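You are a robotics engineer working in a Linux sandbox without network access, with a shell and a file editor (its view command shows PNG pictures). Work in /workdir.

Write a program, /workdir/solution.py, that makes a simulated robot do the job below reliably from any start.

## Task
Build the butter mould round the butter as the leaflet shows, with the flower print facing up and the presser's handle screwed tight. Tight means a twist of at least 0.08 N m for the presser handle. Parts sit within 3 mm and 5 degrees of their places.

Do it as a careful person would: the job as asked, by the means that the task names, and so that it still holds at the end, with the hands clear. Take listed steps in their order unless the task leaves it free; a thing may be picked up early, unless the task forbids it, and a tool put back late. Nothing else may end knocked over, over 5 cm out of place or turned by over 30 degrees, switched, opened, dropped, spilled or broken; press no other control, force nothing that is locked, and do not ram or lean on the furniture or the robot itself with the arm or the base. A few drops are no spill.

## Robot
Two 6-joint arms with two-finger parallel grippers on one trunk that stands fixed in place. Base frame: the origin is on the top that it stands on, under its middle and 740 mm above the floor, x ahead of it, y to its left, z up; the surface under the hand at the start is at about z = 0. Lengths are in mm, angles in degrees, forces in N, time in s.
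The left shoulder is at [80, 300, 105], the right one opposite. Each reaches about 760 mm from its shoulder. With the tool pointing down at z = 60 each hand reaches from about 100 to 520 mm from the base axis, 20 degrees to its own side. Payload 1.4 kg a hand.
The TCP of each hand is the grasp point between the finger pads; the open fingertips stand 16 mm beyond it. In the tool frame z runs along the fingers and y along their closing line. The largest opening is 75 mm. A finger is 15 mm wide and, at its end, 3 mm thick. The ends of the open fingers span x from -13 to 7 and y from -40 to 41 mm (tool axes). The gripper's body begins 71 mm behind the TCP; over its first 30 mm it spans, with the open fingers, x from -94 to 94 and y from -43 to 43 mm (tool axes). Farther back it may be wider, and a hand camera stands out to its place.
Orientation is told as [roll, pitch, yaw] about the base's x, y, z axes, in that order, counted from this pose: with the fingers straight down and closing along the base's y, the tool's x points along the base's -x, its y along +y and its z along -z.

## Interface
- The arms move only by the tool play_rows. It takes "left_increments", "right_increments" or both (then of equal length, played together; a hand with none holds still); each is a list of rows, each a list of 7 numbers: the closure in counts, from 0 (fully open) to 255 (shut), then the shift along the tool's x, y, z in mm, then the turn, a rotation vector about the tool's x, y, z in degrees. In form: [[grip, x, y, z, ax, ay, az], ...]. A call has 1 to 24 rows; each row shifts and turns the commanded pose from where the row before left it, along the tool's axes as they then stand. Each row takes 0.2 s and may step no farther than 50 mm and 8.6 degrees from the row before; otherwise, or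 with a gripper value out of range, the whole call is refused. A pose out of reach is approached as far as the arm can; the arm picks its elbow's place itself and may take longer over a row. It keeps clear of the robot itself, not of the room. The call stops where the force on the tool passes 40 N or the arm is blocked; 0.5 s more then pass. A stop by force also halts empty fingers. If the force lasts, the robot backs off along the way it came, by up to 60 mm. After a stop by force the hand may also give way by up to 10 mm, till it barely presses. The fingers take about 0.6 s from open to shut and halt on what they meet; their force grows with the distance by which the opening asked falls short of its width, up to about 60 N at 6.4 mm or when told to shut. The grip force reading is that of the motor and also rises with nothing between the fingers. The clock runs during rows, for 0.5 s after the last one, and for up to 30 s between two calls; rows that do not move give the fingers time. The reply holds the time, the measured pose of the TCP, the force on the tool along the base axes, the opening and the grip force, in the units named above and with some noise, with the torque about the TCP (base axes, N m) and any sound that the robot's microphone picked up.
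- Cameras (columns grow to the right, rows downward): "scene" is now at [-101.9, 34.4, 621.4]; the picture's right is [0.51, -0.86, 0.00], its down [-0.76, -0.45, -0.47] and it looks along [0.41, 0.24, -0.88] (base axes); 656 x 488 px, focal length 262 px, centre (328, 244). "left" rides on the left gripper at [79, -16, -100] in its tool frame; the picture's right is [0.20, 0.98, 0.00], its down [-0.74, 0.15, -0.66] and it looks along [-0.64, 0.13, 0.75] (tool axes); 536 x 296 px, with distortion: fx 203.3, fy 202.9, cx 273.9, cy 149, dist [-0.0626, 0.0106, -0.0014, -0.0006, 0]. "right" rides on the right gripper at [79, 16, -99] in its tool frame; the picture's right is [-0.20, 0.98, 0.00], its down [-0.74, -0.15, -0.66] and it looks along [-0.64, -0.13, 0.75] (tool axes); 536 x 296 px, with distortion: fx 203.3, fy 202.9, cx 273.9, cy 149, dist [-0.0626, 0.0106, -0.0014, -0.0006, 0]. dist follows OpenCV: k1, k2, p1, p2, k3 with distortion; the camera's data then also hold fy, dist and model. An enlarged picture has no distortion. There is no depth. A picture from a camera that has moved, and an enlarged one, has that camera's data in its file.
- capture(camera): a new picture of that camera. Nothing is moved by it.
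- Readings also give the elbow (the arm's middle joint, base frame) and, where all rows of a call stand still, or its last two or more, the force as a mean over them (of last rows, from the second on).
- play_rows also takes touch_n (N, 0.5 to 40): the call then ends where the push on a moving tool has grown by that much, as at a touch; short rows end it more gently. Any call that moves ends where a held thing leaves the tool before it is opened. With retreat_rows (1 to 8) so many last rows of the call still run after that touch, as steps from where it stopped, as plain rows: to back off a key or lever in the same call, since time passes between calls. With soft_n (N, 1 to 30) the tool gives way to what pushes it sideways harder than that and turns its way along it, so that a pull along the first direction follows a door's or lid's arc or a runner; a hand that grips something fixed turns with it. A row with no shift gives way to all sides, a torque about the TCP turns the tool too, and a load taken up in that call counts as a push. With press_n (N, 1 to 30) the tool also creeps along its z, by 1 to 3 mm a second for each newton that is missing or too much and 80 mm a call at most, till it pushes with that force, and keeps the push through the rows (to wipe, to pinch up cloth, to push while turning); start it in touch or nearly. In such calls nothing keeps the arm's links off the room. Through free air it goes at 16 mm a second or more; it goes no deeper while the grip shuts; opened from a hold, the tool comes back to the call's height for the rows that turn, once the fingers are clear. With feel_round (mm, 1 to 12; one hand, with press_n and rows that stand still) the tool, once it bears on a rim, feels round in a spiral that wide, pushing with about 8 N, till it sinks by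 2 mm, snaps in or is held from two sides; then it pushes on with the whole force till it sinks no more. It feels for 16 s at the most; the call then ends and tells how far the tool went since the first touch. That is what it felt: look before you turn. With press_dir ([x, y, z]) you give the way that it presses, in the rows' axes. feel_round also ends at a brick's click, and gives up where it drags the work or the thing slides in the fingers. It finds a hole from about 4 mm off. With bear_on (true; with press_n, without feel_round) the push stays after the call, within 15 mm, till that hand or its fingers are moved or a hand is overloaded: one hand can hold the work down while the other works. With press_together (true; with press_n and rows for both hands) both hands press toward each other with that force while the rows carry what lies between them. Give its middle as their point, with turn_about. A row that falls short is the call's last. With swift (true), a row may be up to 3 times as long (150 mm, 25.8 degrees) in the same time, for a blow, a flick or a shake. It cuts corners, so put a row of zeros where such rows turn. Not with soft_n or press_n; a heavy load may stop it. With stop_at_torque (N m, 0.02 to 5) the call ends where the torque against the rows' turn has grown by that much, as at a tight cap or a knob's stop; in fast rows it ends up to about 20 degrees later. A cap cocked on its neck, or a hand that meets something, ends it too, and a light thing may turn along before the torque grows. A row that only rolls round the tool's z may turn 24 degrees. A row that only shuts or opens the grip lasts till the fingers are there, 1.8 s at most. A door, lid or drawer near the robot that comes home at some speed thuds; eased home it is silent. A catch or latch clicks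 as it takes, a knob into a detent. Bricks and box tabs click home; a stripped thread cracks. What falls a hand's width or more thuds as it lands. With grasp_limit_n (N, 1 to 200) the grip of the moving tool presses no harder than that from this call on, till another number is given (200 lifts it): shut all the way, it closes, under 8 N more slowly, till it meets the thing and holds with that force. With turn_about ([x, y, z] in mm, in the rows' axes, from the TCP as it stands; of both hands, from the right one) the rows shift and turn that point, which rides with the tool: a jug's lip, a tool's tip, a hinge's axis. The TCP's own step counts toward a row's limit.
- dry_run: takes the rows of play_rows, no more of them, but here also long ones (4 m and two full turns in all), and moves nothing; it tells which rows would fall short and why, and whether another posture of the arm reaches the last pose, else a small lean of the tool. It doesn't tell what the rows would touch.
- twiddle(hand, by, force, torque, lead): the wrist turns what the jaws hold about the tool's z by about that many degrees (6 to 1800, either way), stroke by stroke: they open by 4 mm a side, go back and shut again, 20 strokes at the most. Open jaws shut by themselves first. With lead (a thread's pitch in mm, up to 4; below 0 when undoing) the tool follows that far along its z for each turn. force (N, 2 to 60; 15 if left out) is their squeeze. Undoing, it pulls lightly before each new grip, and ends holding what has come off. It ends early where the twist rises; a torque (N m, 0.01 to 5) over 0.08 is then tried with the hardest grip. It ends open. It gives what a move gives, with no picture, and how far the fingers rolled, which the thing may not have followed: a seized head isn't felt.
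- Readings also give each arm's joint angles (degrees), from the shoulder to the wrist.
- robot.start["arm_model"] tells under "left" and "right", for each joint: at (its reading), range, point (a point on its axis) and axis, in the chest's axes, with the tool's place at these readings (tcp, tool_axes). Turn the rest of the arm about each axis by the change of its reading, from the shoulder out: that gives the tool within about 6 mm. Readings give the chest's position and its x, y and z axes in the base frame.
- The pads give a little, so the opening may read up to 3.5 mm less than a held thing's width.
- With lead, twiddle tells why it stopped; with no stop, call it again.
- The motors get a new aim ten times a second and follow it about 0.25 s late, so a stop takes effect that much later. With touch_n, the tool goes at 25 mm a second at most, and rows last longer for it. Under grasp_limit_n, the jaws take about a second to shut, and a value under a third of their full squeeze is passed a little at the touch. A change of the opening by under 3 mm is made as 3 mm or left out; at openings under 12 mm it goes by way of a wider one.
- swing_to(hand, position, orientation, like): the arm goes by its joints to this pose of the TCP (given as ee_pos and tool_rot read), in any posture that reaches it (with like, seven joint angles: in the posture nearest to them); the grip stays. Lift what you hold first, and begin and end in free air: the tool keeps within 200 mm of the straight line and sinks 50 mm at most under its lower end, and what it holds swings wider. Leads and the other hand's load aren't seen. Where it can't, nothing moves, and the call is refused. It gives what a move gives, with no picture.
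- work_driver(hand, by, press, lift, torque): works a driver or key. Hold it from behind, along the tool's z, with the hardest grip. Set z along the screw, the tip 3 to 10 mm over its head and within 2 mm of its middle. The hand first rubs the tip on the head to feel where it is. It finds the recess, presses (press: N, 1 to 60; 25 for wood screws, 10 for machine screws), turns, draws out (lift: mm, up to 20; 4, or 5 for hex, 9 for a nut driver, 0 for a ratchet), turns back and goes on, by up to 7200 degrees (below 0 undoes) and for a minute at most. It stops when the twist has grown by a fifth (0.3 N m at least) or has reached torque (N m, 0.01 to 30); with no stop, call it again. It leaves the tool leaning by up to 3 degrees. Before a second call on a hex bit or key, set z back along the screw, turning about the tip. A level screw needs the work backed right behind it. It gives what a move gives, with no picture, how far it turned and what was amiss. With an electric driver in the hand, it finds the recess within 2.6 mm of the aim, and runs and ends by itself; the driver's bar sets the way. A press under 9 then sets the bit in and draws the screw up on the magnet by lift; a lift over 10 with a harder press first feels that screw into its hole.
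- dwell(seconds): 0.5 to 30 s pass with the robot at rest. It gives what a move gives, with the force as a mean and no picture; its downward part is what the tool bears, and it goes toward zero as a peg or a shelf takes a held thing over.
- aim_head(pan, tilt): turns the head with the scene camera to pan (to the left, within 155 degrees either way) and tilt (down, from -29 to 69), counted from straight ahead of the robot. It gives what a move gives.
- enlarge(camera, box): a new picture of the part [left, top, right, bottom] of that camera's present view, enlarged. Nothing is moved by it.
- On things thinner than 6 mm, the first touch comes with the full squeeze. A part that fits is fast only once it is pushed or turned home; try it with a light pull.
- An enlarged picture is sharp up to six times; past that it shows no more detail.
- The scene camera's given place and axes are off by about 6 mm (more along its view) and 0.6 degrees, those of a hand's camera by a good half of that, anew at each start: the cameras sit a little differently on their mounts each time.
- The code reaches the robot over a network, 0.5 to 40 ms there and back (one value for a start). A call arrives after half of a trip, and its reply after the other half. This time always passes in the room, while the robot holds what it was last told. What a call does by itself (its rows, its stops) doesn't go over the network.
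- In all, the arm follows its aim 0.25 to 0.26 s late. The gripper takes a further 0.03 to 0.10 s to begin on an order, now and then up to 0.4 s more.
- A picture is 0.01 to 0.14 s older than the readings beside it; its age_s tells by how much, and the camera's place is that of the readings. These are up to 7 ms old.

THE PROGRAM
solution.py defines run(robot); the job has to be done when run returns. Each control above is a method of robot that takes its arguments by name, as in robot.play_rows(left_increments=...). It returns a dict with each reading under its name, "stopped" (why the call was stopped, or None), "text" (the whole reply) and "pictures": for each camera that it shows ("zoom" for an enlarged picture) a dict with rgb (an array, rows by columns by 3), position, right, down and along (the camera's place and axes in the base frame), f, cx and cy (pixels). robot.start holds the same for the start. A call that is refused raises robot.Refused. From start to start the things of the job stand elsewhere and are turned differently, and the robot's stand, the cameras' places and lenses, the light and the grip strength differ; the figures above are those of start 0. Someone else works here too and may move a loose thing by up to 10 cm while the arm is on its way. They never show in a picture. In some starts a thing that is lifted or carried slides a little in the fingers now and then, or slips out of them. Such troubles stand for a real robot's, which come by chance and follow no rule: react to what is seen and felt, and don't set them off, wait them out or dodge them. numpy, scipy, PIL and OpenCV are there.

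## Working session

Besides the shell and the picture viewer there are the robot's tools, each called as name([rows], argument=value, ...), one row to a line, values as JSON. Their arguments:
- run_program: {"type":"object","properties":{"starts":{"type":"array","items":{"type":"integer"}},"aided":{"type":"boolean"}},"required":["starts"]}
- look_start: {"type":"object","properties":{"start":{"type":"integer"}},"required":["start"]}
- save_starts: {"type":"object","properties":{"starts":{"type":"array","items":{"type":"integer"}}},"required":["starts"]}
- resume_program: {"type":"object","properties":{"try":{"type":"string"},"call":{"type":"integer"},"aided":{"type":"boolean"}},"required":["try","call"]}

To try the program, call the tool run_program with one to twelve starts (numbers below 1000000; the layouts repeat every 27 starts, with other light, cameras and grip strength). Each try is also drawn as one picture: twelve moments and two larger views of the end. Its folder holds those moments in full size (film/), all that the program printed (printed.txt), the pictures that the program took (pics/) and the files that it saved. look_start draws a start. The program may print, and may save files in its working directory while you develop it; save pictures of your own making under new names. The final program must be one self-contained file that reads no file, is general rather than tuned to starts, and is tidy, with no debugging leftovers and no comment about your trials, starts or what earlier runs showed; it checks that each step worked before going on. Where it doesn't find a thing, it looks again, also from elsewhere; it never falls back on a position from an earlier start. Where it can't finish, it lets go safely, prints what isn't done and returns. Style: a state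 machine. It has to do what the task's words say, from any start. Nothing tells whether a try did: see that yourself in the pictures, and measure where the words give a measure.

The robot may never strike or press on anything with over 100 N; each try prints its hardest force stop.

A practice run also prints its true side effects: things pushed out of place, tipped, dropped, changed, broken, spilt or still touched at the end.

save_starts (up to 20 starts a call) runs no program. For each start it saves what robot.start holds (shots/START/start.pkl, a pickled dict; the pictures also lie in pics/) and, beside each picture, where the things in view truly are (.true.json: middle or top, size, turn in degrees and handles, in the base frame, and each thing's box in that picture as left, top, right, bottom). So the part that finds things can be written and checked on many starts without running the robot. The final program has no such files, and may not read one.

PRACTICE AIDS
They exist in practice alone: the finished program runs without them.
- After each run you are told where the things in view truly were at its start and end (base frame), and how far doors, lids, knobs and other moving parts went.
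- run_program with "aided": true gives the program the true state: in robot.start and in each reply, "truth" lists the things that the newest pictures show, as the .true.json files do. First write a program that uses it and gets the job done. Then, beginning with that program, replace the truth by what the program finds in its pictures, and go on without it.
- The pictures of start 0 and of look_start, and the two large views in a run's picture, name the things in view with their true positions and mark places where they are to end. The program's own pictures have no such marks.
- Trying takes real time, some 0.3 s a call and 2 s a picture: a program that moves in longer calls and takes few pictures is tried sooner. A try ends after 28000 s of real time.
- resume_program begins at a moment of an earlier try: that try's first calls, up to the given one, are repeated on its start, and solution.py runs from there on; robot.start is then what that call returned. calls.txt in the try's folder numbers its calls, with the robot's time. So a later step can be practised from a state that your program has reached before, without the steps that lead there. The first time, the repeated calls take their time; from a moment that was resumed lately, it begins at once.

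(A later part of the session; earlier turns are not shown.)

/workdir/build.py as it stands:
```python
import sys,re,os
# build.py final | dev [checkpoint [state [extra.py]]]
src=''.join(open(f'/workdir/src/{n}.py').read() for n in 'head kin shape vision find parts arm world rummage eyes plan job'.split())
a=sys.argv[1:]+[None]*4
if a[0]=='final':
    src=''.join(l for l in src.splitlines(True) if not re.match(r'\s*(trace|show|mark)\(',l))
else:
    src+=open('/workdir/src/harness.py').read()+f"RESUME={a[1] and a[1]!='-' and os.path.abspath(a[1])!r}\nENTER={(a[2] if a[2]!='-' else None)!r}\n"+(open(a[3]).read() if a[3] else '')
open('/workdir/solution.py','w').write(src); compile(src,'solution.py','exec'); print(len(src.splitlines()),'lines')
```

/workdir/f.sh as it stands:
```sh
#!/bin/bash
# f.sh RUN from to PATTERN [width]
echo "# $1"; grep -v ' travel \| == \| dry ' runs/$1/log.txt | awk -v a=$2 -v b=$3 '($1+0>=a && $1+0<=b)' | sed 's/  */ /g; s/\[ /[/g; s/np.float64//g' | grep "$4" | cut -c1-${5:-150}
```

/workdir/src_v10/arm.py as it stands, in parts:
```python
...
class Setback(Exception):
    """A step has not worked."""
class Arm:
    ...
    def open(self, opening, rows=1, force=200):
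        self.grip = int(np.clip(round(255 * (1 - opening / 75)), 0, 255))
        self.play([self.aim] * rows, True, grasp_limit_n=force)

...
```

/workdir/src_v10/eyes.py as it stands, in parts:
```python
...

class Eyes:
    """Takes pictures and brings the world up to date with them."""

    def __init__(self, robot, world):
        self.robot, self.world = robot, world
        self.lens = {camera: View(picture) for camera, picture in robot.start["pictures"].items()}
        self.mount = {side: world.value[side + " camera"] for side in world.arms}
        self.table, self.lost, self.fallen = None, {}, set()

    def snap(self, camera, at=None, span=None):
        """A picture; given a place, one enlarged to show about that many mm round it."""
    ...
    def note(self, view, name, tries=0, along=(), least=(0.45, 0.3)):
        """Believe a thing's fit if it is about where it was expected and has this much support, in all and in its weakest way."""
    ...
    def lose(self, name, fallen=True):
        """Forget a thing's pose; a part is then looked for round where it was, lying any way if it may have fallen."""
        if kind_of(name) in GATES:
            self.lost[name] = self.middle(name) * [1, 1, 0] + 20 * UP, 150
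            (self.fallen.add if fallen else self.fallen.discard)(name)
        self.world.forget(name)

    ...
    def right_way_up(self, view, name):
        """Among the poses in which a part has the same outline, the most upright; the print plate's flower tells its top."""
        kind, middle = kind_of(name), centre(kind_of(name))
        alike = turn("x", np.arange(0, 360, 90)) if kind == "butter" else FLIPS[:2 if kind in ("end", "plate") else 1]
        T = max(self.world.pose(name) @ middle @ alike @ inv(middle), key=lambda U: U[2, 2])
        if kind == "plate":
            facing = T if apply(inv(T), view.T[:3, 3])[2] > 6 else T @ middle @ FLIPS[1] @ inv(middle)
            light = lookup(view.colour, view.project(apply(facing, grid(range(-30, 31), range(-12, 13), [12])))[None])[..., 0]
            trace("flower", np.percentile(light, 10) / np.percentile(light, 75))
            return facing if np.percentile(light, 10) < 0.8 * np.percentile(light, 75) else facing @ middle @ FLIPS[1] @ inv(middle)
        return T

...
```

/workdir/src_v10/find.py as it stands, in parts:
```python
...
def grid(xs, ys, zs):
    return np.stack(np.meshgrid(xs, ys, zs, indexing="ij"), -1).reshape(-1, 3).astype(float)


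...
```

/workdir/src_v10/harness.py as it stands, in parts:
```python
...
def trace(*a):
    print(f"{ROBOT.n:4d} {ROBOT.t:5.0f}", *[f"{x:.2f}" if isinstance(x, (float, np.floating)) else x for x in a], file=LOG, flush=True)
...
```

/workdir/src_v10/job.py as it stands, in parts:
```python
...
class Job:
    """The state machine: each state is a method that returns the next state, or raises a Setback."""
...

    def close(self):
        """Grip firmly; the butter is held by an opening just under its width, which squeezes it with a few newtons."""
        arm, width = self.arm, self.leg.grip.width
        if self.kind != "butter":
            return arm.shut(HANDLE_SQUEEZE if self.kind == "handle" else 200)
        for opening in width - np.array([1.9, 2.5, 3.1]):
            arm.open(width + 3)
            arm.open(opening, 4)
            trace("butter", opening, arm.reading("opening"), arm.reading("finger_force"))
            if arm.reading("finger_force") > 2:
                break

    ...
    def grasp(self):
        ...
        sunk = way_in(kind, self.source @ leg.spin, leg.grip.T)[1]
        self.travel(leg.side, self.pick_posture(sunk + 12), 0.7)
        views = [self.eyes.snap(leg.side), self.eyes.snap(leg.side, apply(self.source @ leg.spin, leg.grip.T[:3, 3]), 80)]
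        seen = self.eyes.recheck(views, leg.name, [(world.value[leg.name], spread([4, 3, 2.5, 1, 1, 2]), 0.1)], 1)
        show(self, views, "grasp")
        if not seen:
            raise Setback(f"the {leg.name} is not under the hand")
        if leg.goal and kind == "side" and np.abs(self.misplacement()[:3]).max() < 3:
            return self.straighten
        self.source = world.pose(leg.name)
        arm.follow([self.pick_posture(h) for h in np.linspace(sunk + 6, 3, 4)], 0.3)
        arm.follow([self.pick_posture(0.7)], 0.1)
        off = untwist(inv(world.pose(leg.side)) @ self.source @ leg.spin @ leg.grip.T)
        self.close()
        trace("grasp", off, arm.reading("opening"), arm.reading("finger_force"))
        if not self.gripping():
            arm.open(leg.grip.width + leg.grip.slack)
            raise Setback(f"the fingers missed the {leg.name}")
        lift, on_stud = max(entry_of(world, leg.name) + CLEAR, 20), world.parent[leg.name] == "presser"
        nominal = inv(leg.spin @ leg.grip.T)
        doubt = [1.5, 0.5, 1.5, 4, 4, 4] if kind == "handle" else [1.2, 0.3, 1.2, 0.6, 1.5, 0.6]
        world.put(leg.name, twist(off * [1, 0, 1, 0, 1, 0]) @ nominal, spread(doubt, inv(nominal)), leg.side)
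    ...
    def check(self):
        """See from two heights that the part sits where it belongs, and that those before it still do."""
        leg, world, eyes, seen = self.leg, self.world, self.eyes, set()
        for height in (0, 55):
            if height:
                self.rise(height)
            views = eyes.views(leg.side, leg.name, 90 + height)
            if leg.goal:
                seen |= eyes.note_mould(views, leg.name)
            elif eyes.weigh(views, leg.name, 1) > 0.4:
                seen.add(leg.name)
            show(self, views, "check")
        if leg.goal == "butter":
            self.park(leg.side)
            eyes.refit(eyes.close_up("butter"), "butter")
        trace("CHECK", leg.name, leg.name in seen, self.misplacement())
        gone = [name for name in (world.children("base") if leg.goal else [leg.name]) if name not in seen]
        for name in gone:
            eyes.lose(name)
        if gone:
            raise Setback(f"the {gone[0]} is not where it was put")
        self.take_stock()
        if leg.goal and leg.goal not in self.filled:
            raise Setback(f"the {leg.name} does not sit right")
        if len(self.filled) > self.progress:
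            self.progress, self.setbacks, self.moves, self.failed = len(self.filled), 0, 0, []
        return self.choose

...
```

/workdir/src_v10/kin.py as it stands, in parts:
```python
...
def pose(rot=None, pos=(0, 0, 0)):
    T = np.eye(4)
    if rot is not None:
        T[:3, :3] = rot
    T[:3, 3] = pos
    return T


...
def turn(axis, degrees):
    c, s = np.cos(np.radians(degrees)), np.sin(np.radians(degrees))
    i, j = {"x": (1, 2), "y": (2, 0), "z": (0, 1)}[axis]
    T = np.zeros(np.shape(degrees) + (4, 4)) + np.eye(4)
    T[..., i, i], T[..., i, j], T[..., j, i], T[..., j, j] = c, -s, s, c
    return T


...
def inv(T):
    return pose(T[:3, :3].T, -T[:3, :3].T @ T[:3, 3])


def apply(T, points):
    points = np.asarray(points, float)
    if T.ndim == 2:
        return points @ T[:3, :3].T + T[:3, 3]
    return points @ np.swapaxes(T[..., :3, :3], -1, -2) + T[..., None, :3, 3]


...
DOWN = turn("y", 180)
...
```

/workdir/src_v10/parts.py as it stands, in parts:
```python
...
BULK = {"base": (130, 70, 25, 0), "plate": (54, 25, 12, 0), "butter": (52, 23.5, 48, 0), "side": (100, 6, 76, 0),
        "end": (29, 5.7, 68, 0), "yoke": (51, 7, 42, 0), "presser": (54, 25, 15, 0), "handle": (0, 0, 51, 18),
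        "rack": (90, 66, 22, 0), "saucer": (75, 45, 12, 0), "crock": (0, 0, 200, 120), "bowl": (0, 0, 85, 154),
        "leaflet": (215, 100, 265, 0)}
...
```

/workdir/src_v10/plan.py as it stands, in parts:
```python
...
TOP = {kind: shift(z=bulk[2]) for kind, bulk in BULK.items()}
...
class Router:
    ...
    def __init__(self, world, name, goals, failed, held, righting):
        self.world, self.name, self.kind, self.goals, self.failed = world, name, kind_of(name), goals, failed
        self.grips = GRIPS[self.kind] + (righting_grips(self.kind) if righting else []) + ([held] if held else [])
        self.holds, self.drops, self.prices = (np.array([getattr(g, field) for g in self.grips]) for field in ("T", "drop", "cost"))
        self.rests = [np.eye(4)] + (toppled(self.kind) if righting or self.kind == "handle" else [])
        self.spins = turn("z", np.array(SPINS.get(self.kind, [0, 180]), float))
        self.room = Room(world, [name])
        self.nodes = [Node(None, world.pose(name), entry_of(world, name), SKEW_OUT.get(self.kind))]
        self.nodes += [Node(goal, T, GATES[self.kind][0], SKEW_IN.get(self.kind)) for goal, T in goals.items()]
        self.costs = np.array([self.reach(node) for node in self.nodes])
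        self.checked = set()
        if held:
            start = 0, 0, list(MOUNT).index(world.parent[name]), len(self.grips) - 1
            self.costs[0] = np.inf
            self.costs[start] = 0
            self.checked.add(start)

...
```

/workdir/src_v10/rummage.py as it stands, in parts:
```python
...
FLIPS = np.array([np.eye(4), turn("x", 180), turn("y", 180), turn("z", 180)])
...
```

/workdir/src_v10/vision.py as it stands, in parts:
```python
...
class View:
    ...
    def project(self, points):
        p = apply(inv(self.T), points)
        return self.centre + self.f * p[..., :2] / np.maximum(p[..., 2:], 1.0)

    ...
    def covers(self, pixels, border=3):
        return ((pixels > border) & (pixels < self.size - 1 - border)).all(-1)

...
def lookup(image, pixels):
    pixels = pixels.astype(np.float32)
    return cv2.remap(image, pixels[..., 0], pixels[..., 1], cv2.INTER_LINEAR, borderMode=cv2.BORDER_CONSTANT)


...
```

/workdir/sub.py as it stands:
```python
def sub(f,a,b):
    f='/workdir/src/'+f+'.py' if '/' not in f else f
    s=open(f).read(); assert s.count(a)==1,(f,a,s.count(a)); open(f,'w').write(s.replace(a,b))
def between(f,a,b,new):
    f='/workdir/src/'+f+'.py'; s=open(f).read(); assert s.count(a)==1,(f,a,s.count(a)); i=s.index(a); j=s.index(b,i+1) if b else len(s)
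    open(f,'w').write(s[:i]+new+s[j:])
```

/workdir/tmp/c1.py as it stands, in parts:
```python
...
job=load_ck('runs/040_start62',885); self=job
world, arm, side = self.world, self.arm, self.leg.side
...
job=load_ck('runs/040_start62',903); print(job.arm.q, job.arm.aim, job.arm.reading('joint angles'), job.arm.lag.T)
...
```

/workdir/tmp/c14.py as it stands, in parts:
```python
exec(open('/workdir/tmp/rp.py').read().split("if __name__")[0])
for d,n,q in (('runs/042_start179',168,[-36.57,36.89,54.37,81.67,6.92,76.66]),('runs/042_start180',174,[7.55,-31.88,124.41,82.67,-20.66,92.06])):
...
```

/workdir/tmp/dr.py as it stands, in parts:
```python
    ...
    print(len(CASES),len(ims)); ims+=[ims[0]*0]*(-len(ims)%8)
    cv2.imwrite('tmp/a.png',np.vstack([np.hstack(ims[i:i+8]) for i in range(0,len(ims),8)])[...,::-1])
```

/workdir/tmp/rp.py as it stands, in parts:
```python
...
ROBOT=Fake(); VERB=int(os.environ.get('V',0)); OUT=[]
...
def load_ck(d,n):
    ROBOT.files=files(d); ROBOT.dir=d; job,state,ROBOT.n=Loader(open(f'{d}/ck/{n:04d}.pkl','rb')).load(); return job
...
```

View /workdir/runs/046_start230/film.png

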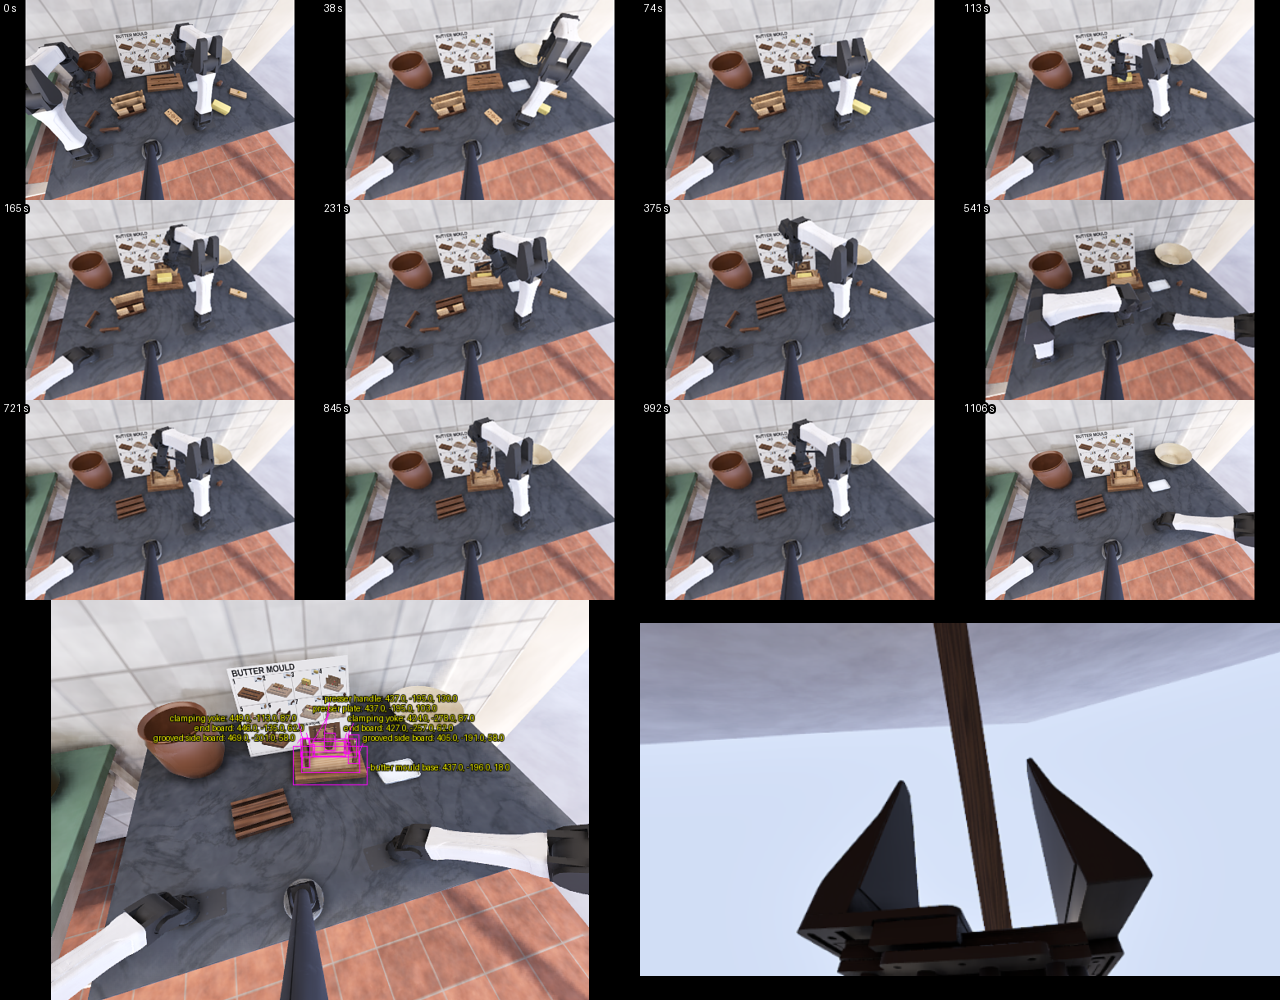

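```bash
cd /workdir; cat tmp/rp.py | head -40 | cut -c1-220; grep -h "flower" runs/04*/log.txt | head
```

```text
# replay watches: rp.py KINDS RUNGLOB...   (env PATCH = python code applied after loading)
import os,sys,glob,json,re as _re
os.chdir('/workdir'); SRC=''.join(open(f'src/{n}.py').read() for n in 'head kin shape vision find parts arm world rummage eyes plan job'.split())
for a,b in json.loads(os.environ.get('SUB','[]')): assert a in SRC,a; SRC=SRC.replace(a,b)
os.makedirs('/tmp/rp',exist_ok=True); H=open('src/harness.py').read(); os.chdir('/tmp/rp'); exec(SRC+H); os.chdir('/workdir')
from PIL import Image
def pic(f):
    d=json.load(open(f[:-4]+'.json')); d['rgb']=np.array(Image.open(f).convert('RGB')); return d
class Fake:
    n=0;t=0;dir=None
    class Refused(Exception): pass
    def capture(s,camera): s.n+=1; return {'pictures':{camera:pic(s.files[s.n])}}
    def enlarge(s,camera,box): s.n+=1; return {'pictures':{'zoom':pic(s.files[s.n])}}
def files(d):
    ns=[int(l.split()[0]) for l in open(d+'/calls.txt') if 'capture' in l or 'enlarge' in l]
    fs=[f for f in sorted(glob.glob(d+'/pics/*.png'),key=lambda f:int(f.split('/')[-1].split('_')[0]))]
    return dict(zip(ns[::-1],fs[::-1]))
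ROBOT=Fake(); VERB=int(os.environ.get('V',0)); OUT=[]
def trace(*a):
    if a[0]=='  ERR': OUT.append(a[3])
    if VERB: print(ROBOT.n,*[f"{x:.2f}" if isinstance(x,(float,np.floating)) else x for x in a])
draw_=show
def show(job,v,label,num=None):
    if VERB and isinstance(v,list):
        os.chdir('/tmp/rp'); [draw_(job,x,label,ROBOT.n-len(v)+1+k) for k,x in enumerate(v)]; os.chdir('/workdir')
    if isinstance(v,list): compare(job,label)
def known(log,n):
    KNOWN.clear()
    for l in log:
        if ' TRUTH ' in l and int(l.split()[0])<=n:
            now=[(m[0],*map(int,m[1:])) for m in _re.findall(r"(\w+)\((-?\d+),(-?\d+),(-?\d+) y(-?\d+) t(\d+)\)",l)]
            KNOWN[:]=[t for t in KNOWN if t[0] in('side','end','yoke') or t[0] not in [x[0] for x in now]]+now
def tryw(job):
    try: job.watch()
    except Setback as e: print("setback",ROBOT.dir,ROBOT.n,e)
def load_ck(d,n):
    ROBOT.files=files(d); ROBOT.dir=d; job,state,ROBOT.n=Loader(open(f'{d}/ck/{n:04d}.pkl','rb')).load(); return job
if __name__=='__main__':
  for kind in sys.argv[1].split(','):
    E=[]
  63    88 flower 0.50
```

```bash
cd /workdir; cat > tmp/fl.py <<'E'
exec(open('/workdir/tmp/rp.py').read().split("if __name__")[0])
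tiles=[]
for d in sorted(glob.glob('runs/04[0125]_*')):
    log=open(d+'/log.txt').read().splitlines()
    ns=[int(l.split()[0]) for l in log if '== grasp plate' in l]
    if not ns or not os.path.isdir(d+'/pics'): continue
    n=ns[0]
    try: job=load_ck(d,n)
    except Exception as e: print(d,'ERR',e); continue
    ks=sorted(k for k in ROBOT.files if k>n)[:2]
    ROBOT.n=ks[0]-1
    w=job.world; side=job.leg.side
    try:
        views=[job.eyes.snap(side), job.eyes.snap(side,w.pose('plate')[:3,3],80)]
    except Exception as e: print(d,'ERR',repr(e)); continue
    for v in views: job.eyes.note(v,'plate',1)
    out=[]
    for v in views:
        v.T=w.pose(v.camera); P=v.project(apply(w.pose('plate'), grid(range(-30, 31), range(-12, 13), [12])))
        light=lookup(v.colour,P[None])[...,0]; out.append(np.percentile(light,10)/np.percentile(light,75))
        Q=v.project(apply(w.pose('plate'), np.r_[grid(range(-50, 51), [-23,-22,22,23], [12])]))
        light=lookup(v.colour,Q[None])[...,0]; out.append(np.percentile(light,10)/np.percentile(light,75))
    print(d[5:],np.round(out,2),end=' | ')
    v=views[0]; P=v.project(apply(w.pose('plate'), grid(np.arange(-58,58,.5),np.arange(-29,29,.5),[12]))).reshape(232,116,2).astype(np.float32)
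    tiles.append(np.swapaxes(cv2.remap(v.rgb,P[...,0],P[...,1],1),0,1))
tiles=tiles[:30]; cv2.imwrite('tmp/a.png',np.vstack([np.hstack(tiles[i:i+5]) for i in range(0,len(tiles)//5*5,5)])[...,::-1])
E
python3 tmp/fl.py
```

```text
040_start50 [0.48 0.91 0.45 0.91] | 040_start52 [0.43 0.81 0.42 0.  ] | 040_start54 [0.43 0.76 0.39 0.  ] | 040_start57 [0.43 0.   0.   0.  ] | 040_start58 [0.47 0.91 0.45 0.89] | 040_start62 [0.45 0.88 0.44 0.87] | 040_start69 [0.41 0.86 0.42 0.86] | 040_start74 [0.46 0.8  0.44 0.  ] | 040_start77 [0.43 0.9  0.43 0.92] | 040_start79 [0.45 0.88 0.43 0.  ] | 040_start80 [0.67 0.82 0.5  0.83] | 040_start85 [0.46 0.91 0.45 0.89] | 041_start136 [0.58 0.46 0.66 0.  ] | 041_start137 [0.46 0.86 0.43 0.84] | 041_start140 [0.48 0.83 0.42 0.  ] | 041_start141 [0.44 0.86 0.43 0.85] | 041_start142 [0. 0. 0. 0.] | 041_start144 [0.47 0.81 0.45 0.82] | 041_start145 [0.46 0.87 0.44 0.  ] | 041_start147 [0.43 0.8  0.42 0.02] | 041_start148 [0.44 0.88 0.44 0.81] | 041_start149 [0.45 0.76 0.4  0.  ] | 041_start151 [0.44 0.84 0.43 0.  ] | 042_start162 [0.45 0.87 0.43 0.  ] | 042_start164 [0.45 0.89 0.43 0.86] | 042_start171 [0.46 0.82 0.45 0.83] | 042_start173 [0.44 0.   0.   0.  ] | 042_start174 [0.44 0.8  0.41 0.78] | 042_start175 [0.47 0.88 0.46 0.64] | 042_start179 [0.44 0.83 0.43 0.  ] | 042_start180 [0.43 0.85 0.42 0.  ] | 042_start181 [0.44 0.83 0.43 0.83] | 042_start183 [0.45 0.82 0.4  0.  ] | 042_start184 [0.46 0.88 0.45 0.89] | 042_start186 [0.45 0.82 0.41 0.  ] | 045_start173 [0.47 0.   0.   0.  ] | 045_start189 [0.45 0.86 0.   0.  ] | 045_start191 [0.45 0.85 0.43 0.84] | 045_start192 [0.41 0.   0.   0.  ] | 045_start193 [0.47 0.9  0.45 0.88] | 045_start197 [0.48 0.9  0.47 0.89] | 045_start200 [0.45 0.   0.   0.  ] | 045_start204 [0.47 0.88 0.43 0.88] |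 045_start209 [0.44 0.83 0.42 0.  ] | 045_start211 [0.45 0.88 0.43 0.85] | 045_start212 [0.44 0.91 0.43 0.38] | 045_start214 [0.47 0.77 0.43 0.  ] | 
```

View /workdir/tmp/a.png

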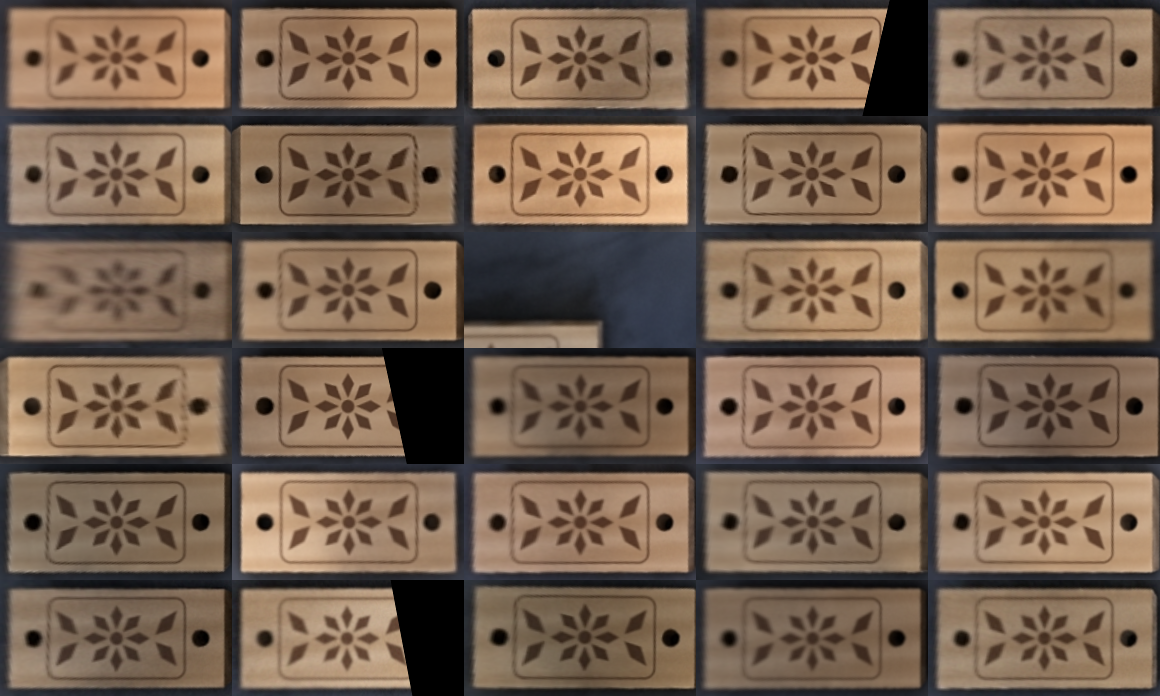

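```bash
cd /workdir; python3 - <<'E'
from sub import *
sub('eyes','''            light = lookup(view.colour, view.project(apply(facing, grid(range(-30, 31), range(-12, 13), [12])))[None])[..., 0]
            trace("flower", np.percentile(light, 10) / np.percentile(light, 75))
            return facing if np.percentile(light, 10) < 0.8 * np.percentile(light, 75) else facing @ middle @ FLIPS[1] @ inv(middle)
''','''            return facing if flowered(view, facing) else facing @ middle @ FLIPS[1] @ inv(middle)
''')
sub('eyes','''class Eyes:
''','''def flowered(view, T):
    """Whether the top of the print plate, at this pose, shows the dark flower."""
    light = lookup(view.colour, view.project(apply(T, grid(range(-30, 31), range(-12, 13), [BULK["plate"][2]])))[None])[..., 0]
    trace("flower", np.percentile(light, 10) / np.percentile(light, 75))
    return np.percentile(light, 10) <= 0.75 * np.percentile(light, 75)


class Eyes:
''')
sub('job','''            return self.straighten
        self.source = world.pose(leg.name)
''','''            return self.straighten
        self.source = world.pose(leg.name)
        if kind == "plate" and self.source[2, 2] > 0.9 and not flowered(views[-1], self.source):
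            self.eyes.lose(leg.name)
            raise Setback("the plate lies flower down")
''')
E
cat tmp/x.py; cat > tmp/flip.py <<'E'
PATIENCE = 8
_flowered = flowered
LIE = [True]
def flowered(view, T):
    return _flowered(view, T) != LIE[0]
_grasp = Job.grasp
def grasp(self):
    if LIE[0] and self.moves > 1 and self.world.pose("plate")[2, 2] > 0.9:
        LIE[0] = False; trace("LIE OVER")
    return _grasp(self)
Job.grasp = grasp
_choose = Job.choose
def choose(self):
    if "plate" in self.filled:
        if LIE[0]:
            trace("PLACED FLOWER DOWN")
        return None
    return _choose(self)
Job.choose = choose
E
python3 build.py dev - - tmp/flip.py
```

```text
PATIENCE=6
2594 lines
```

run_program(starts=[217,223,242], aided=true)

```text
start 217: the program ran to its end; ended at 131 s after 118 calls; force stops 0; side effects: none; picture: runs/047_start217/film.png
truly, at the start (base frame, mm): butter mould base middle [309.0, 75.0, 18.0], turned -98.0 degrees; flower print plate middle [182.0, -327.0, 6.0], turned -25.0 degrees; chilled butter block middle [238.0, -162.0, 28.0], turned -111.0 degrees; grooved side board middle [416.0, 346.0, 46.0], turned -99.0 degrees; end board middle [318.0, 314.0, 42.0], turned -9.0 degrees; clamping yoke middle [345.0, 550.0, 21.0], turned -129.0 degrees; grooved side board middle [371.0, 353.0, 46.0], turned -99.0 degrees; end board middle [333.0, 406.0, 42.0], turned -9.0 degrees; clamping yoke middle [517.0, 483.0, 21.0], turned -102.0 degrees; presser plate middle [115.0, 10.0, 15.0], turned 73.0 degrees; presser handle middle [396.0, -113.0, 17.0], turned 37.0 degrees; milk setting bowl middle [444.0, -456.0, 42.0], turned -105.0 degrees; butter saucer middle [238.0, -162.0, 6.0], turned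 -111.0 degrees; leaflet middle [586.0, -85.0, 133.0], turned -101.0 degrees; board rack middle [371.0, 353.0, 11.0], turned -99.0 degrees
truly, at the end (base frame, mm): butter mould base middle [309.0, 75.0, 18.0], turned -98.0 degrees; flower print plate middle [309.0, 75.0, 34.0], turned 82.0 degrees; chilled butter block middle [238.0, -162.0, 28.0], turned -111.0 degrees; grooved side board middle [416.0, 346.0, 46.0], turned -99.0 degrees; end board middle [318.0, 314.0, 42.0], turned -9.0 degrees; clamping yoke middle [345.0, 550.0, 21.0], turned -129.0 degrees; grooved side board middle [371.0, 353.0, 46.0], turned -99.0 degrees; end board middle [333.0, 406.0, 42.0], turned -9.0 degrees; clamping yoke middle [517.0, 483.0, 21.0], turned -102.0 degrees; presser plate middle [115.0, 10.0, 15.0], turned 73.0 degrees; presser handle middle [396.0, -113.0, 17.0], turned 37.0 degrees; butter saucer middle [238.0, -162.0, 6.0], turned -111.0 degrees; board rack middle [371.0, 353.0, 11.0], turned -99.0 degrees; leaflet middle [586.0, -85.0, 133.0], turned -101.0 degrees

start 223: the program ran to its end; ended at 79 s after 69 calls; force stops 0; side effects: none; picture: runs/047_start223/film.png
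truly, at the start (base frame, mm): butter mould base middle [356.0, -161.0, 18.0], turned 18.0 degrees; flower print plate middle [172.0, -372.0, 6.0], turned 119.0 degrees; chilled butter block middle [456.0, -327.0, 24.0], turned -91.0 degrees; grooved side board middle [389.0, 65.0, 46.0], turned -104.0 degrees; end board middle [288.0, 42.0, 42.0], turned -14.0 degrees; clamping yoke middle [234.0, 316.0, 21.0], turned -160.0 degrees; grooved side board middle [344.0, 76.0, 46.0], turned -104.0 degrees; end board middle [312.0, 133.0, 42.0], turned -14.0 degrees; clamping yoke middle [165.0, 47.0, 21.0], turned 177.0 degrees; presser plate middle [157.0, -606.0, 15.0], turned 134.0 degrees; presser handle middle [370.0, -656.0, 17.0], turned -20.0 degrees; butter saucer middle [356.0, -454.0, 6.0], turned -85.0 degrees; cream crock middle [551.0, 285.0, 97.0], turned -85.0 degrees; board rack middle [344.0, 76.0, 11.0], turned -104.0 degrees; leaflet middle [634.0, -133.0, 133.0], turned -89.0 degrees; milk setting bowl middle [620.0, -663.0, 42.0], turned -85.0 degrees
truly, at the end (base frame, mm): butter mould base middle [356.0, -161.0, 18.0], turned 18.0 degrees; flower print plate middle [356.0, -160.0, 34.0], turned -162.0 degrees; chilled butter block middle [456.0, -327.0, 24.0], turned -91.0 degrees; grooved side board middle [389.0, 65.0, 46.0], turned -104.0 degrees; end board middle [288.0, 42.0, 42.0], turned -14.0 degrees; clamping yoke middle [234.0, 316.0, 21.0], turned -160.0 degrees; grooved side board middle [344.0, 76.0, 46.0], turned -104.0 degrees; end board middle [312.0, 133.0, 42.0], turned -14.0 degrees; clamping yoke middle [165.0, 47.0, 21.0], turned 177.0 degrees; presser plate middle [157.0, -606.0, 15.0], turned 134.0 degrees;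 presser handle middle [370.0, -656.0, 17.0], turned -20.0 degrees; leaflet middle [634.0, -133.0, 133.0], turned -89.0 degrees; board rack middle [344.0, 76.0, 11.0], turned -104.0 degrees; butter saucer middle [356.0, -454.0, 6.0], turned -85.0 degrees

start 242: the program ran to its end; ended at 102 s after 73 calls; force stops 0; side effects: none; picture: runs/047_start242/film.png
truly, at the start (base frame, mm): butter mould base middle [343.0, 276.0, 18.0], turned 114.0 degrees; flower print plate middle [114.0, -180.0, 6.0], turned -77.0 degrees; chilled butter block middle [333.0, 14.0, 28.0], turned -86.0 degrees; grooved side board middle [267.0, 531.0, 46.0], turned -84.0 degrees; end board middle [180.0, 475.0, 42.0], turned 6.0 degrees; clamping yoke middle [76.0, 612.0, 21.0], turned 113.0 degrees; grooved side board middle [221.0, 526.0, 46.0], turned -84.0 degrees; end board middle [170.0, 568.0, 42.0], turned 6.0 degrees; clamping yoke middle [83.0, 766.0, 21.0], turned -123.0 degrees; presser plate middle [149.0, 178.0, 15.0], turned -98.0 degrees; presser handle middle [183.0, -24.0, 17.0], turned 85.0 degrees; leaflet middle [590.0, 409.0, 133.0], turned -79.0 degrees; milk setting bowl middle [586.0, -168.0, 42.0], turned -83.0 degrees; butter saucer middle [333.0, 14.0, 6.0], turned -86.0 degrees; board rack middle [221.0, 526.0, 11.0], turned -84.0 degrees
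truly, at the end (base frame, mm): butter mould base middle [343.0, 276.0, 18.0], turned 114.0 degrees; flower print plate middle [343.0, 275.0, 34.0], turned -66.0 degrees; chilled butter block middle [333.0, 14.0, 28.0], turned -86.0 degrees; grooved side board middle [267.0, 531.0, 46.0], turned -84.0 degrees; clamping yoke middle [76.0, 612.0, 21.0], turned 113.0 degrees; grooved side board middle [221.0, 526.0, 46.0], turned -84.0 degrees; clamping yoke middle [83.0, 766.0, 21.0], turned -123.0 degrees; presser plate middle [149.0, 178.0, 15.0], turned -98.0 degrees; presser handle middle [183.0, -24.0, 17.0], turned 85.0 degrees; board rack middle [221.0, 526.0, 11.0], turned -84.0 degrees; leaflet middle [590.0, 409.0, 133.0], turned -79.0 degrees; butter saucer middle [333.0, 14.0, 6.0], turned -86.0 degrees
```

```bash
cd /workdir; for s in 217 223 242; do ./f.sh 047_start$s 0 900 "flower\|LIE\|LEG\|SETBACK" 160; done
```

```text
# 047_start217
 24 30 LEG plate right None lean -15.00 [23.59 0. 19.51] 7.32 [165. -540. 0.] 50
 27 45 LEG plate right None lean -15.00 [23.59 0. 19.51] 7.14 [165. -540. 0.] 50
 30 51 LIE OVER
 33 53 flower 0.00
 58 77 LEG plate right plate lean 10.00 [-1.74 0. 19.39] 0.25 [311.26 71.46 27.94] 50
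 64 81 flower 0.46
# 047_start223
 24 29 LEG plate right plate lean -5.00 [42.87 0. 18.96] 2.17 [353.7 -157.64 27.98] 50
 27 42 LEG plate right plate lean 0.00 [42. 0. 18.5] 1.72 [354.52 -159.38 27.97] 50
 30 48 LIE OVER
 33 49 flower 0.00
# 047_start242
 24 28 LEG plate right None lean -5.00 [42.87 0. 18.96] 5.23 [255. -180. 0.] 50
 27 44 LEG plate left plate lean 20.00 [-45.42 0. 19.76] 6.12 [340.86 278.42 28. ] 50
 32 62 LEG plate left plate lean 20.00 [-45.42 0. 19.76] 6.54 [339.85 277.61 27.98] 50
 35 68 LIE OVER
 38 70 flower 0.48
```

```bash
cd /workdir; grep -n -A4 "def covers\|^def lookup" src/vision.py src/find.py src/shape.py; python3 - <<'E'
from sub import *
sub('eyes','''    light = lookup(view.colour, view.project(apply(T, grid(range(-30, 31), range(-12, 13), [BULK["plate"][2]])))[None])[..., 0]
    trace("flower", np.percentile(light, 10) / np.percentile(light, 75))
    return np.percentile(light, 10) <= 0.75 * np.percentile(light, 75)
''','''    pixels = view.project(apply(T, grid(range(-30, 31), range(-12, 13), [BULK["plate"][2]])))
    light = lookup(view.colour, pixels[None])[0, view.covers(pixels), 0]
    trace("flower", len(light), len(light) and np.percentile(light, 10) / np.percentile(light, 75))
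    return len(light) > 0 and np.percentile(light, 10) < 0.75 * np.percentile(light, 75)
''')
sub('job','and not flowered(views[-1], self.source):','and not any(flowered(view, self.source) for view in views):')
E
cat > tmp/flip.py <<'E'
PATIENCE = 8
_flowered = flowered
LIE = [True, 0]
def flowered(view, T):
    return _flowered(view, T) != LIE[0]
_grasp = Job.grasp
def grasp(self):
    if LIE[0] and LIE[1] and self.world.pose("plate")[2, 2] > 0.9:
        LIE[0] = False; trace("LIE OVER")
    LIE[1] = 1
    return _grasp(self)
Job.grasp = grasp
_choose = Job.choose
def choose(self):
    if "plate" in self.filled:
        if LIE[0]:
            trace("PLACED FLOWER DOWN")
        return None
    return _choose(self)
Job.choose = choose
E
python3 build.py dev - - tmp/flip.py
```

```text
src/vision.py:29:    def covers(self, pixels, border=3):
src/vision.py-30-        return ((pixels > border) & (pixels < self.size - 1 - border)).all(-1)
src/vision.py-31-
src/vision.py-32-    def gradient(self, blur, pixels, normals):
src/vision.py-33-        """The change of colour across the picture along the normals, scaled to a step's height."""
--
src/vision.py:46:def lookup(image, pixels):
src/vision.py-47-    pixels = pixels.astype(np.float32)
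src/vision.py-48-    return cv2.remap(image, pixels[..., 0], pixels[..., 1], cv2.INTER_LINEAR, borderMode=cv2.BORDER_CONSTANT)
src/vision.py-49-
src/vision.py-50-
2596 lines
```

run_program(starts=[217,223], aided=true)

```text
start 217: the program ran to its end; ended at 125 s after 138 calls; force stops 0; side effects: none; picture: runs/048_start217/film.png
truly, at the start (base frame, mm): butter mould base middle [309.0, 75.0, 18.0], turned -98.0 degrees; flower print plate middle [182.0, -327.0, 6.0], turned -25.0 degrees; chilled butter block middle [238.0, -162.0, 28.0], turned -111.0 degrees; grooved side board middle [416.0, 346.0, 46.0], turned -99.0 degrees; end board middle [318.0, 314.0, 42.0], turned -9.0 degrees; clamping yoke middle [345.0, 550.0, 21.0], turned -129.0 degrees; grooved side board middle [371.0, 353.0, 46.0], turned -99.0 degrees; end board middle [333.0, 406.0, 42.0], turned -9.0 degrees; clamping yoke middle [517.0, 483.0, 21.0], turned -102.0 degrees; presser plate middle [115.0, 10.0, 15.0], turned 73.0 degrees; presser handle middle [396.0, -113.0, 17.0], turned 37.0 degrees; milk setting bowl middle [444.0, -456.0, 42.0], turned -105.0 degrees; butter saucer middle [238.0, -162.0, 6.0], turned -111.0 degrees; leaflet middle [586.0, -85.0, 133.0], turned -101.0 degrees; board rack middle [371.0, 353.0, 11.0], turned -99.0 degrees
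truly, at the end (base frame, mm): butter mould base middle [309.0, 75.0, 18.0], turned -98.0 degrees; flower print plate middle [182.0, -327.0, 6.0], turned -25.0 degrees; chilled butter block middle [238.0, -162.0, 28.0], turned -111.0 degrees; grooved side board middle [416.0, 346.0, 46.0], turned -99.0 degrees; end board middle [318.0, 314.0, 42.0], turned -9.0 degrees; clamping yoke middle [345.0, 550.0, 21.0], turned -129.0 degrees; grooved side board middle [371.0, 353.0, 46.0], turned -99.0 degrees; end board middle [333.0, 406.0, 42.0], turned -9.0 degrees; clamping yoke middle [517.0, 483.0, 21.0], turned -102.0 degrees; presser plate middle [115.0, 10.0, 15.0], turned 73.0 degrees; presser handle middle [396.0, -113.0, 17.0], turned 37.0 degrees
Not done: plate, butter, side A, side B, end A, end B, yoke A, yoke B, presser, handle (the hands cannot bring the plate to its place).

start 223: the program ran to its end; ended at 193 s after 167 calls; force stops 0; side effects: none; picture: runs/048_start223/film.png
truly, at the start (base frame, mm): butter mould base middle [356.0, -161.0, 18.0], turned 18.0 degrees; flower print plate middle [172.0, -372.0, 6.0], turned 119.0 degrees; chilled butter block middle [456.0, -327.0, 24.0], turned -91.0 degrees; grooved side board middle [389.0, 65.0, 46.0], turned -104.0 degrees; end board middle [288.0, 42.0, 42.0], turned -14.0 degrees; clamping yoke middle [234.0, 316.0, 21.0], turned -160.0 degrees; grooved side board middle [344.0, 76.0, 46.0], turned -104.0 degrees; end board middle [312.0, 133.0, 42.0], turned -14.0 degrees; clamping yoke middle [165.0, 47.0, 21.0], turned 177.0 degrees; presser plate middle [157.0, -606.0, 15.0], turned 134.0 degrees; presser handle middle [370.0, -656.0, 17.0], turned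 -20.0 degrees; butter saucer middle [356.0, -454.0, 6.0], turned -85.0 degrees; cream crock middle [551.0, 285.0, 97.0], turned -85.0 degrees; board rack middle [344.0, 76.0, 11.0], turned -104.0 degrees; leaflet middle [634.0, -133.0, 133.0], turned -89.0 degrees; milk setting bowl middle [620.0, -663.0, 42.0], turned -85.0 degrees
truly, at the end (base frame, mm): butter mould base middle [356.0, -161.0, 18.0], turned 18.0 degrees; flower print plate middle [356.0, -160.0, 34.0], turned 18.0 degrees; chilled butter block middle [456.0, -327.0, 24.0], turned -91.0 degrees; grooved side board middle [389.0, 65.0, 46.0], turned -104.0 degrees; end board middle [288.0, 42.0, 42.0], turned -14.0 degrees; clamping yoke middle [234.0, 316.0, 21.0], turned -160.0 degrees; grooved side board middle [344.0, 76.0, 46.0], turned -104.0 degrees; end board middle [312.0, 133.0, 42.0], turned -14.0 degrees; clamping yoke middle [165.0, 47.0, 21.0], turned 177.0 degrees; board rack middle [344.0, 76.0, 11.0], turned -104.0 degrees; leaflet middle [634.0, -133.0, 133.0], turned -89.0 degrees; butter saucer middle [356.0, -454.0, 6.0], turned -85.0 degrees
```

```bash
cd /workdir; for s in 217 223; do ./f.sh 048_start$s 0 900 "flower\|LIE\|LEG\|SETBACK\|adopt\|Error" 160; done
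```

```text
# 048_start217
 24 30 LEG plate right None lean -15.00 [23.59 0. 19.51] 7.33 [165. -540. 0.] 50
 27 45 LEG plate right None lean -15.00 [23.59 0. 19.51] 7.16 [165. -540. 0.] 50
 33 52 flower 1525 0.45
 33 52 flower 1144 0.42
 33 52 SETBACK the plate lies flower down
 57 80 adopt plate 0.89 [72. 69. 69. 72.]
 57 80 flower 1525 0.46
 57 80 SETBACK the hands cannot bring the plate to its place
 73 95 SETBACK the hands cannot bring the plate to its place
 86 95 SETBACK the hands cannot bring the plate to its place
 99 95 SETBACK the hands cannot bring the plate to its place
 112 95 SETBACK the hands cannot bring the plate to its place
 125 95 SETBACK the hands cannot bring the plate to its place
 138 95 SETBACK the hands cannot bring the plate to its place
# 048_start223
 24 28 LEG plate right plate lean -5.00 [42.87 0. 18.96] 2.17 [353.89 -157.75 27.98] 50
 27 42 LEG plate right plate lean 0.00 [42. 0. 18.5] 1.72 [354.51 -159.19 27.97] 50
 33 48 flower 1415 0.46
 33 48 flower 665 0.43
 33 48 SETBACK the plate lies flower down
 57 75 adopt plate 0.81 [43. 48. 48. 45. 36. 33. 32. 37.]
 57 75 flower 1200 0.46
 57 75 LEG plate right None lean 155.00 [46.23 0. -7.24] 10.55 [255. -534. 54.] 50.00
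 88 111 LEG plate right None lean -180.00 [55.14 -10.41 6. ] 5.66 [216. -495. 54.] 12.00
 118 143 LEG plate right plate lean 35.00 [-5.74 0. 19.33] 1.15 [354.76 -159.7 27.94] 50
```

```bash
cd /workdir; python3 - <<'E'
from sub import *
sub('plan','''        self.spins = turn(''','''        self.rests += [TOP[self.kind] @ turn("x", 180)] * bool(world.pose(name)[2, 2] < -0.99)
        self.spins = turn(''')
sub('job','''        if kind == "plate" and self.source[2, 2] > 0.9 and not any(flowered(view, self.source) for view in views):
            self.eyes.lose(leg.name)
            raise Setback("the plate lies flower down")
''','''        self.see_flower(views)
''')
sub('job','''    def close(self):
''','''    def see_flower(self, views):
        """A print plate that is taken to lie the right way up has to show its flower."""
        T = self.world.pose(self.leg.name)
        if self.kind == "plate" and T[2, 2] > 0.9 and not any(flowered(view, T) for view in views):
            self.eyes.lose(self.leg.name)
            raise Setback("the plate lies flower down")

    def close(self):
''')
sub('job','''is not where it was put")
''','''is not where it was put")
        self.see_flower(views[:2])
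''')
E
cat > tmp/flip.py <<'E'
PATIENCE = 8
_flowered = flowered
LIE = [True, 0]
def flowered(view, T):
    return _flowered(view, T) != LIE[0]
_see = Job.see_flower
def see_flower(self, views):
    if LIE[0] and LIE[1] and self.world.pose("plate")[2, 2] > 0.9:
        LIE[0] = False; trace("LIE OVER")
    LIE[1] = 1
    return _see(self, views)
Job.see_flower = see_flower
_choose = Job.choose
def choose(self):
    if "plate" in self.filled:
        return None
    return _choose(self)
Job.choose = choose
E
python3 build.py dev - - tmp/flip.py
```

```text
2601 lines
```

run_program(starts=[217,223], aided=true)

```text
start 217: the program ran to its end; ended at 555 s after 383 calls; force stops 0; side effects: none; picture: runs/049_start217/film.png
truly, at the start (base frame, mm): butter mould base middle [309.0, 75.0, 18.0], turned -98.0 degrees; flower print plate middle [182.0, -327.0, 6.0], turned -25.0 degrees; chilled butter block middle [238.0, -162.0, 28.0], turned -111.0 degrees; grooved side board middle [416.0, 346.0, 46.0], turned -99.0 degrees; end board middle [318.0, 314.0, 42.0], turned -9.0 degrees; clamping yoke middle [345.0, 550.0, 21.0], turned -129.0 degrees; grooved side board middle [371.0, 353.0, 46.0], turned -99.0 degrees; end board middle [333.0, 406.0, 42.0], turned -9.0 degrees; clamping yoke middle [517.0, 483.0, 21.0], turned -102.0 degrees; presser plate middle [115.0, 10.0, 15.0], turned 73.0 degrees; presser handle middle [396.0, -113.0, 17.0], turned 37.0 degrees; milk setting bowl middle [444.0, -456.0, 42.0], turned -105.0 degrees; butter saucer middle [238.0, -162.0, 6.0], turned -111.0 degrees; leaflet middle [586.0, -85.0, 133.0], turned -101.0 degrees; board rack middle [371.0, 353.0, 11.0], turned -99.0 degrees
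truly, at the end (base frame, mm): butter mould base middle [311.0, 74.0, 18.0], turned -98.0 degrees; flower print plate middle [311.0, 74.0, 34.0], turned -99.0 degrees; chilled butter block middle [238.0, -162.0, 28.0], turned -111.0 degrees; grooved side board middle [416.0, 346.0, 46.0], turned -99.0 degrees; end board middle [318.0, 314.0, 42.0], turned -9.0 degrees; clamping yoke middle [345.0, 550.0, 21.0], turned -129.0 degrees; grooved side board middle [371.0, 353.0, 46.0], turned -99.0 degrees; end board middle [333.0, 406.0, 42.0], turned -9.0 degrees; clamping yoke middle [517.0, 483.0, 21.0], turned -102.0 degrees; presser plate middle [115.0, 10.0, 15.0], turned 73.0 degrees; presser handle middle [396.0, -113.0, 17.0], turned 37.0 degrees; butter saucer middle [238.0, -162.0, 6.0], turned -111.0 degrees; leaflet middle [586.0, -85.0, 133.0], turned -101.0 degrees; board rack middle [371.0, 353.0, 11.0], turned -99.0 degrees

start 223: the program ran to its end; ended at 367 s after 319 calls; force stops 0; side effects: none; picture: runs/049_start223/film.png
truly, at the start (base frame, mm): butter mould base middle [356.0, -161.0, 18.0], turned 18.0 degrees; flower print plate middle [172.0, -372.0, 6.0], turned 119.0 degrees; chilled butter block middle [456.0, -327.0, 24.0], turned -91.0 degrees; grooved side board middle [389.0, 65.0, 46.0], turned -104.0 degrees; end board middle [288.0, 42.0, 42.0], turned -14.0 degrees; clamping yoke middle [234.0, 316.0, 21.0], turned -160.0 degrees; grooved side board middle [344.0, 76.0, 46.0], turned -104.0 degrees; end board middle [312.0, 133.0, 42.0], turned -14.0 degrees; clamping yoke middle [165.0, 47.0, 21.0], turned 177.0 degrees; presser plate middle [157.0, -606.0, 15.0], turned 134.0 degrees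; presser handle middle [370.0, -656.0, 17.0], turned -20.0 degrees; butter saucer middle [356.0, -454.0, 6.0], turned -85.0 degrees; cream crock middle [551.0, 285.0, 97.0], turned -85.0 degrees; board rack middle [344.0, 76.0, 11.0], turned -104.0 degrees; leaflet middle [634.0, -133.0, 133.0], turned -89.0 degrees; milk setting bowl middle [620.0, -663.0, 42.0], turned -85.0 degrees
truly, at the end (base frame, mm): butter mould base middle [356.0, -161.0, 18.0], turned 18.0 degrees; flower print plate middle [357.0, -161.0, 34.0], turned 18.0 degrees; chilled butter block middle [456.0, -327.0, 24.0], turned -91.0 degrees; grooved side board middle [389.0, 65.0, 46.0], turned -104.0 degrees; end board middle [288.0, 42.0, 42.0], turned -14.0 degrees; clamping yoke middle [234.0, 316.0, 21.0], turned -160.0 degrees; grooved side board middle [344.0, 76.0, 46.0], turned -104.0 degrees; end board middle [312.0, 133.0, 42.0], turned -14.0 degrees; clamping yoke middle [165.0, 47.0, 21.0], turned 177.0 degrees; presser plate middle [157.0, -606.0, 15.0], turned 134.0 degrees; board rack middle [344.0, 76.0, 11.0], turned -104.0 degrees; leaflet middle [634.0, -133.0, 133.0], turned -89.0 degrees; butter saucer middle [356.0, -454.0, 6.0], turned -85.0 degrees
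```

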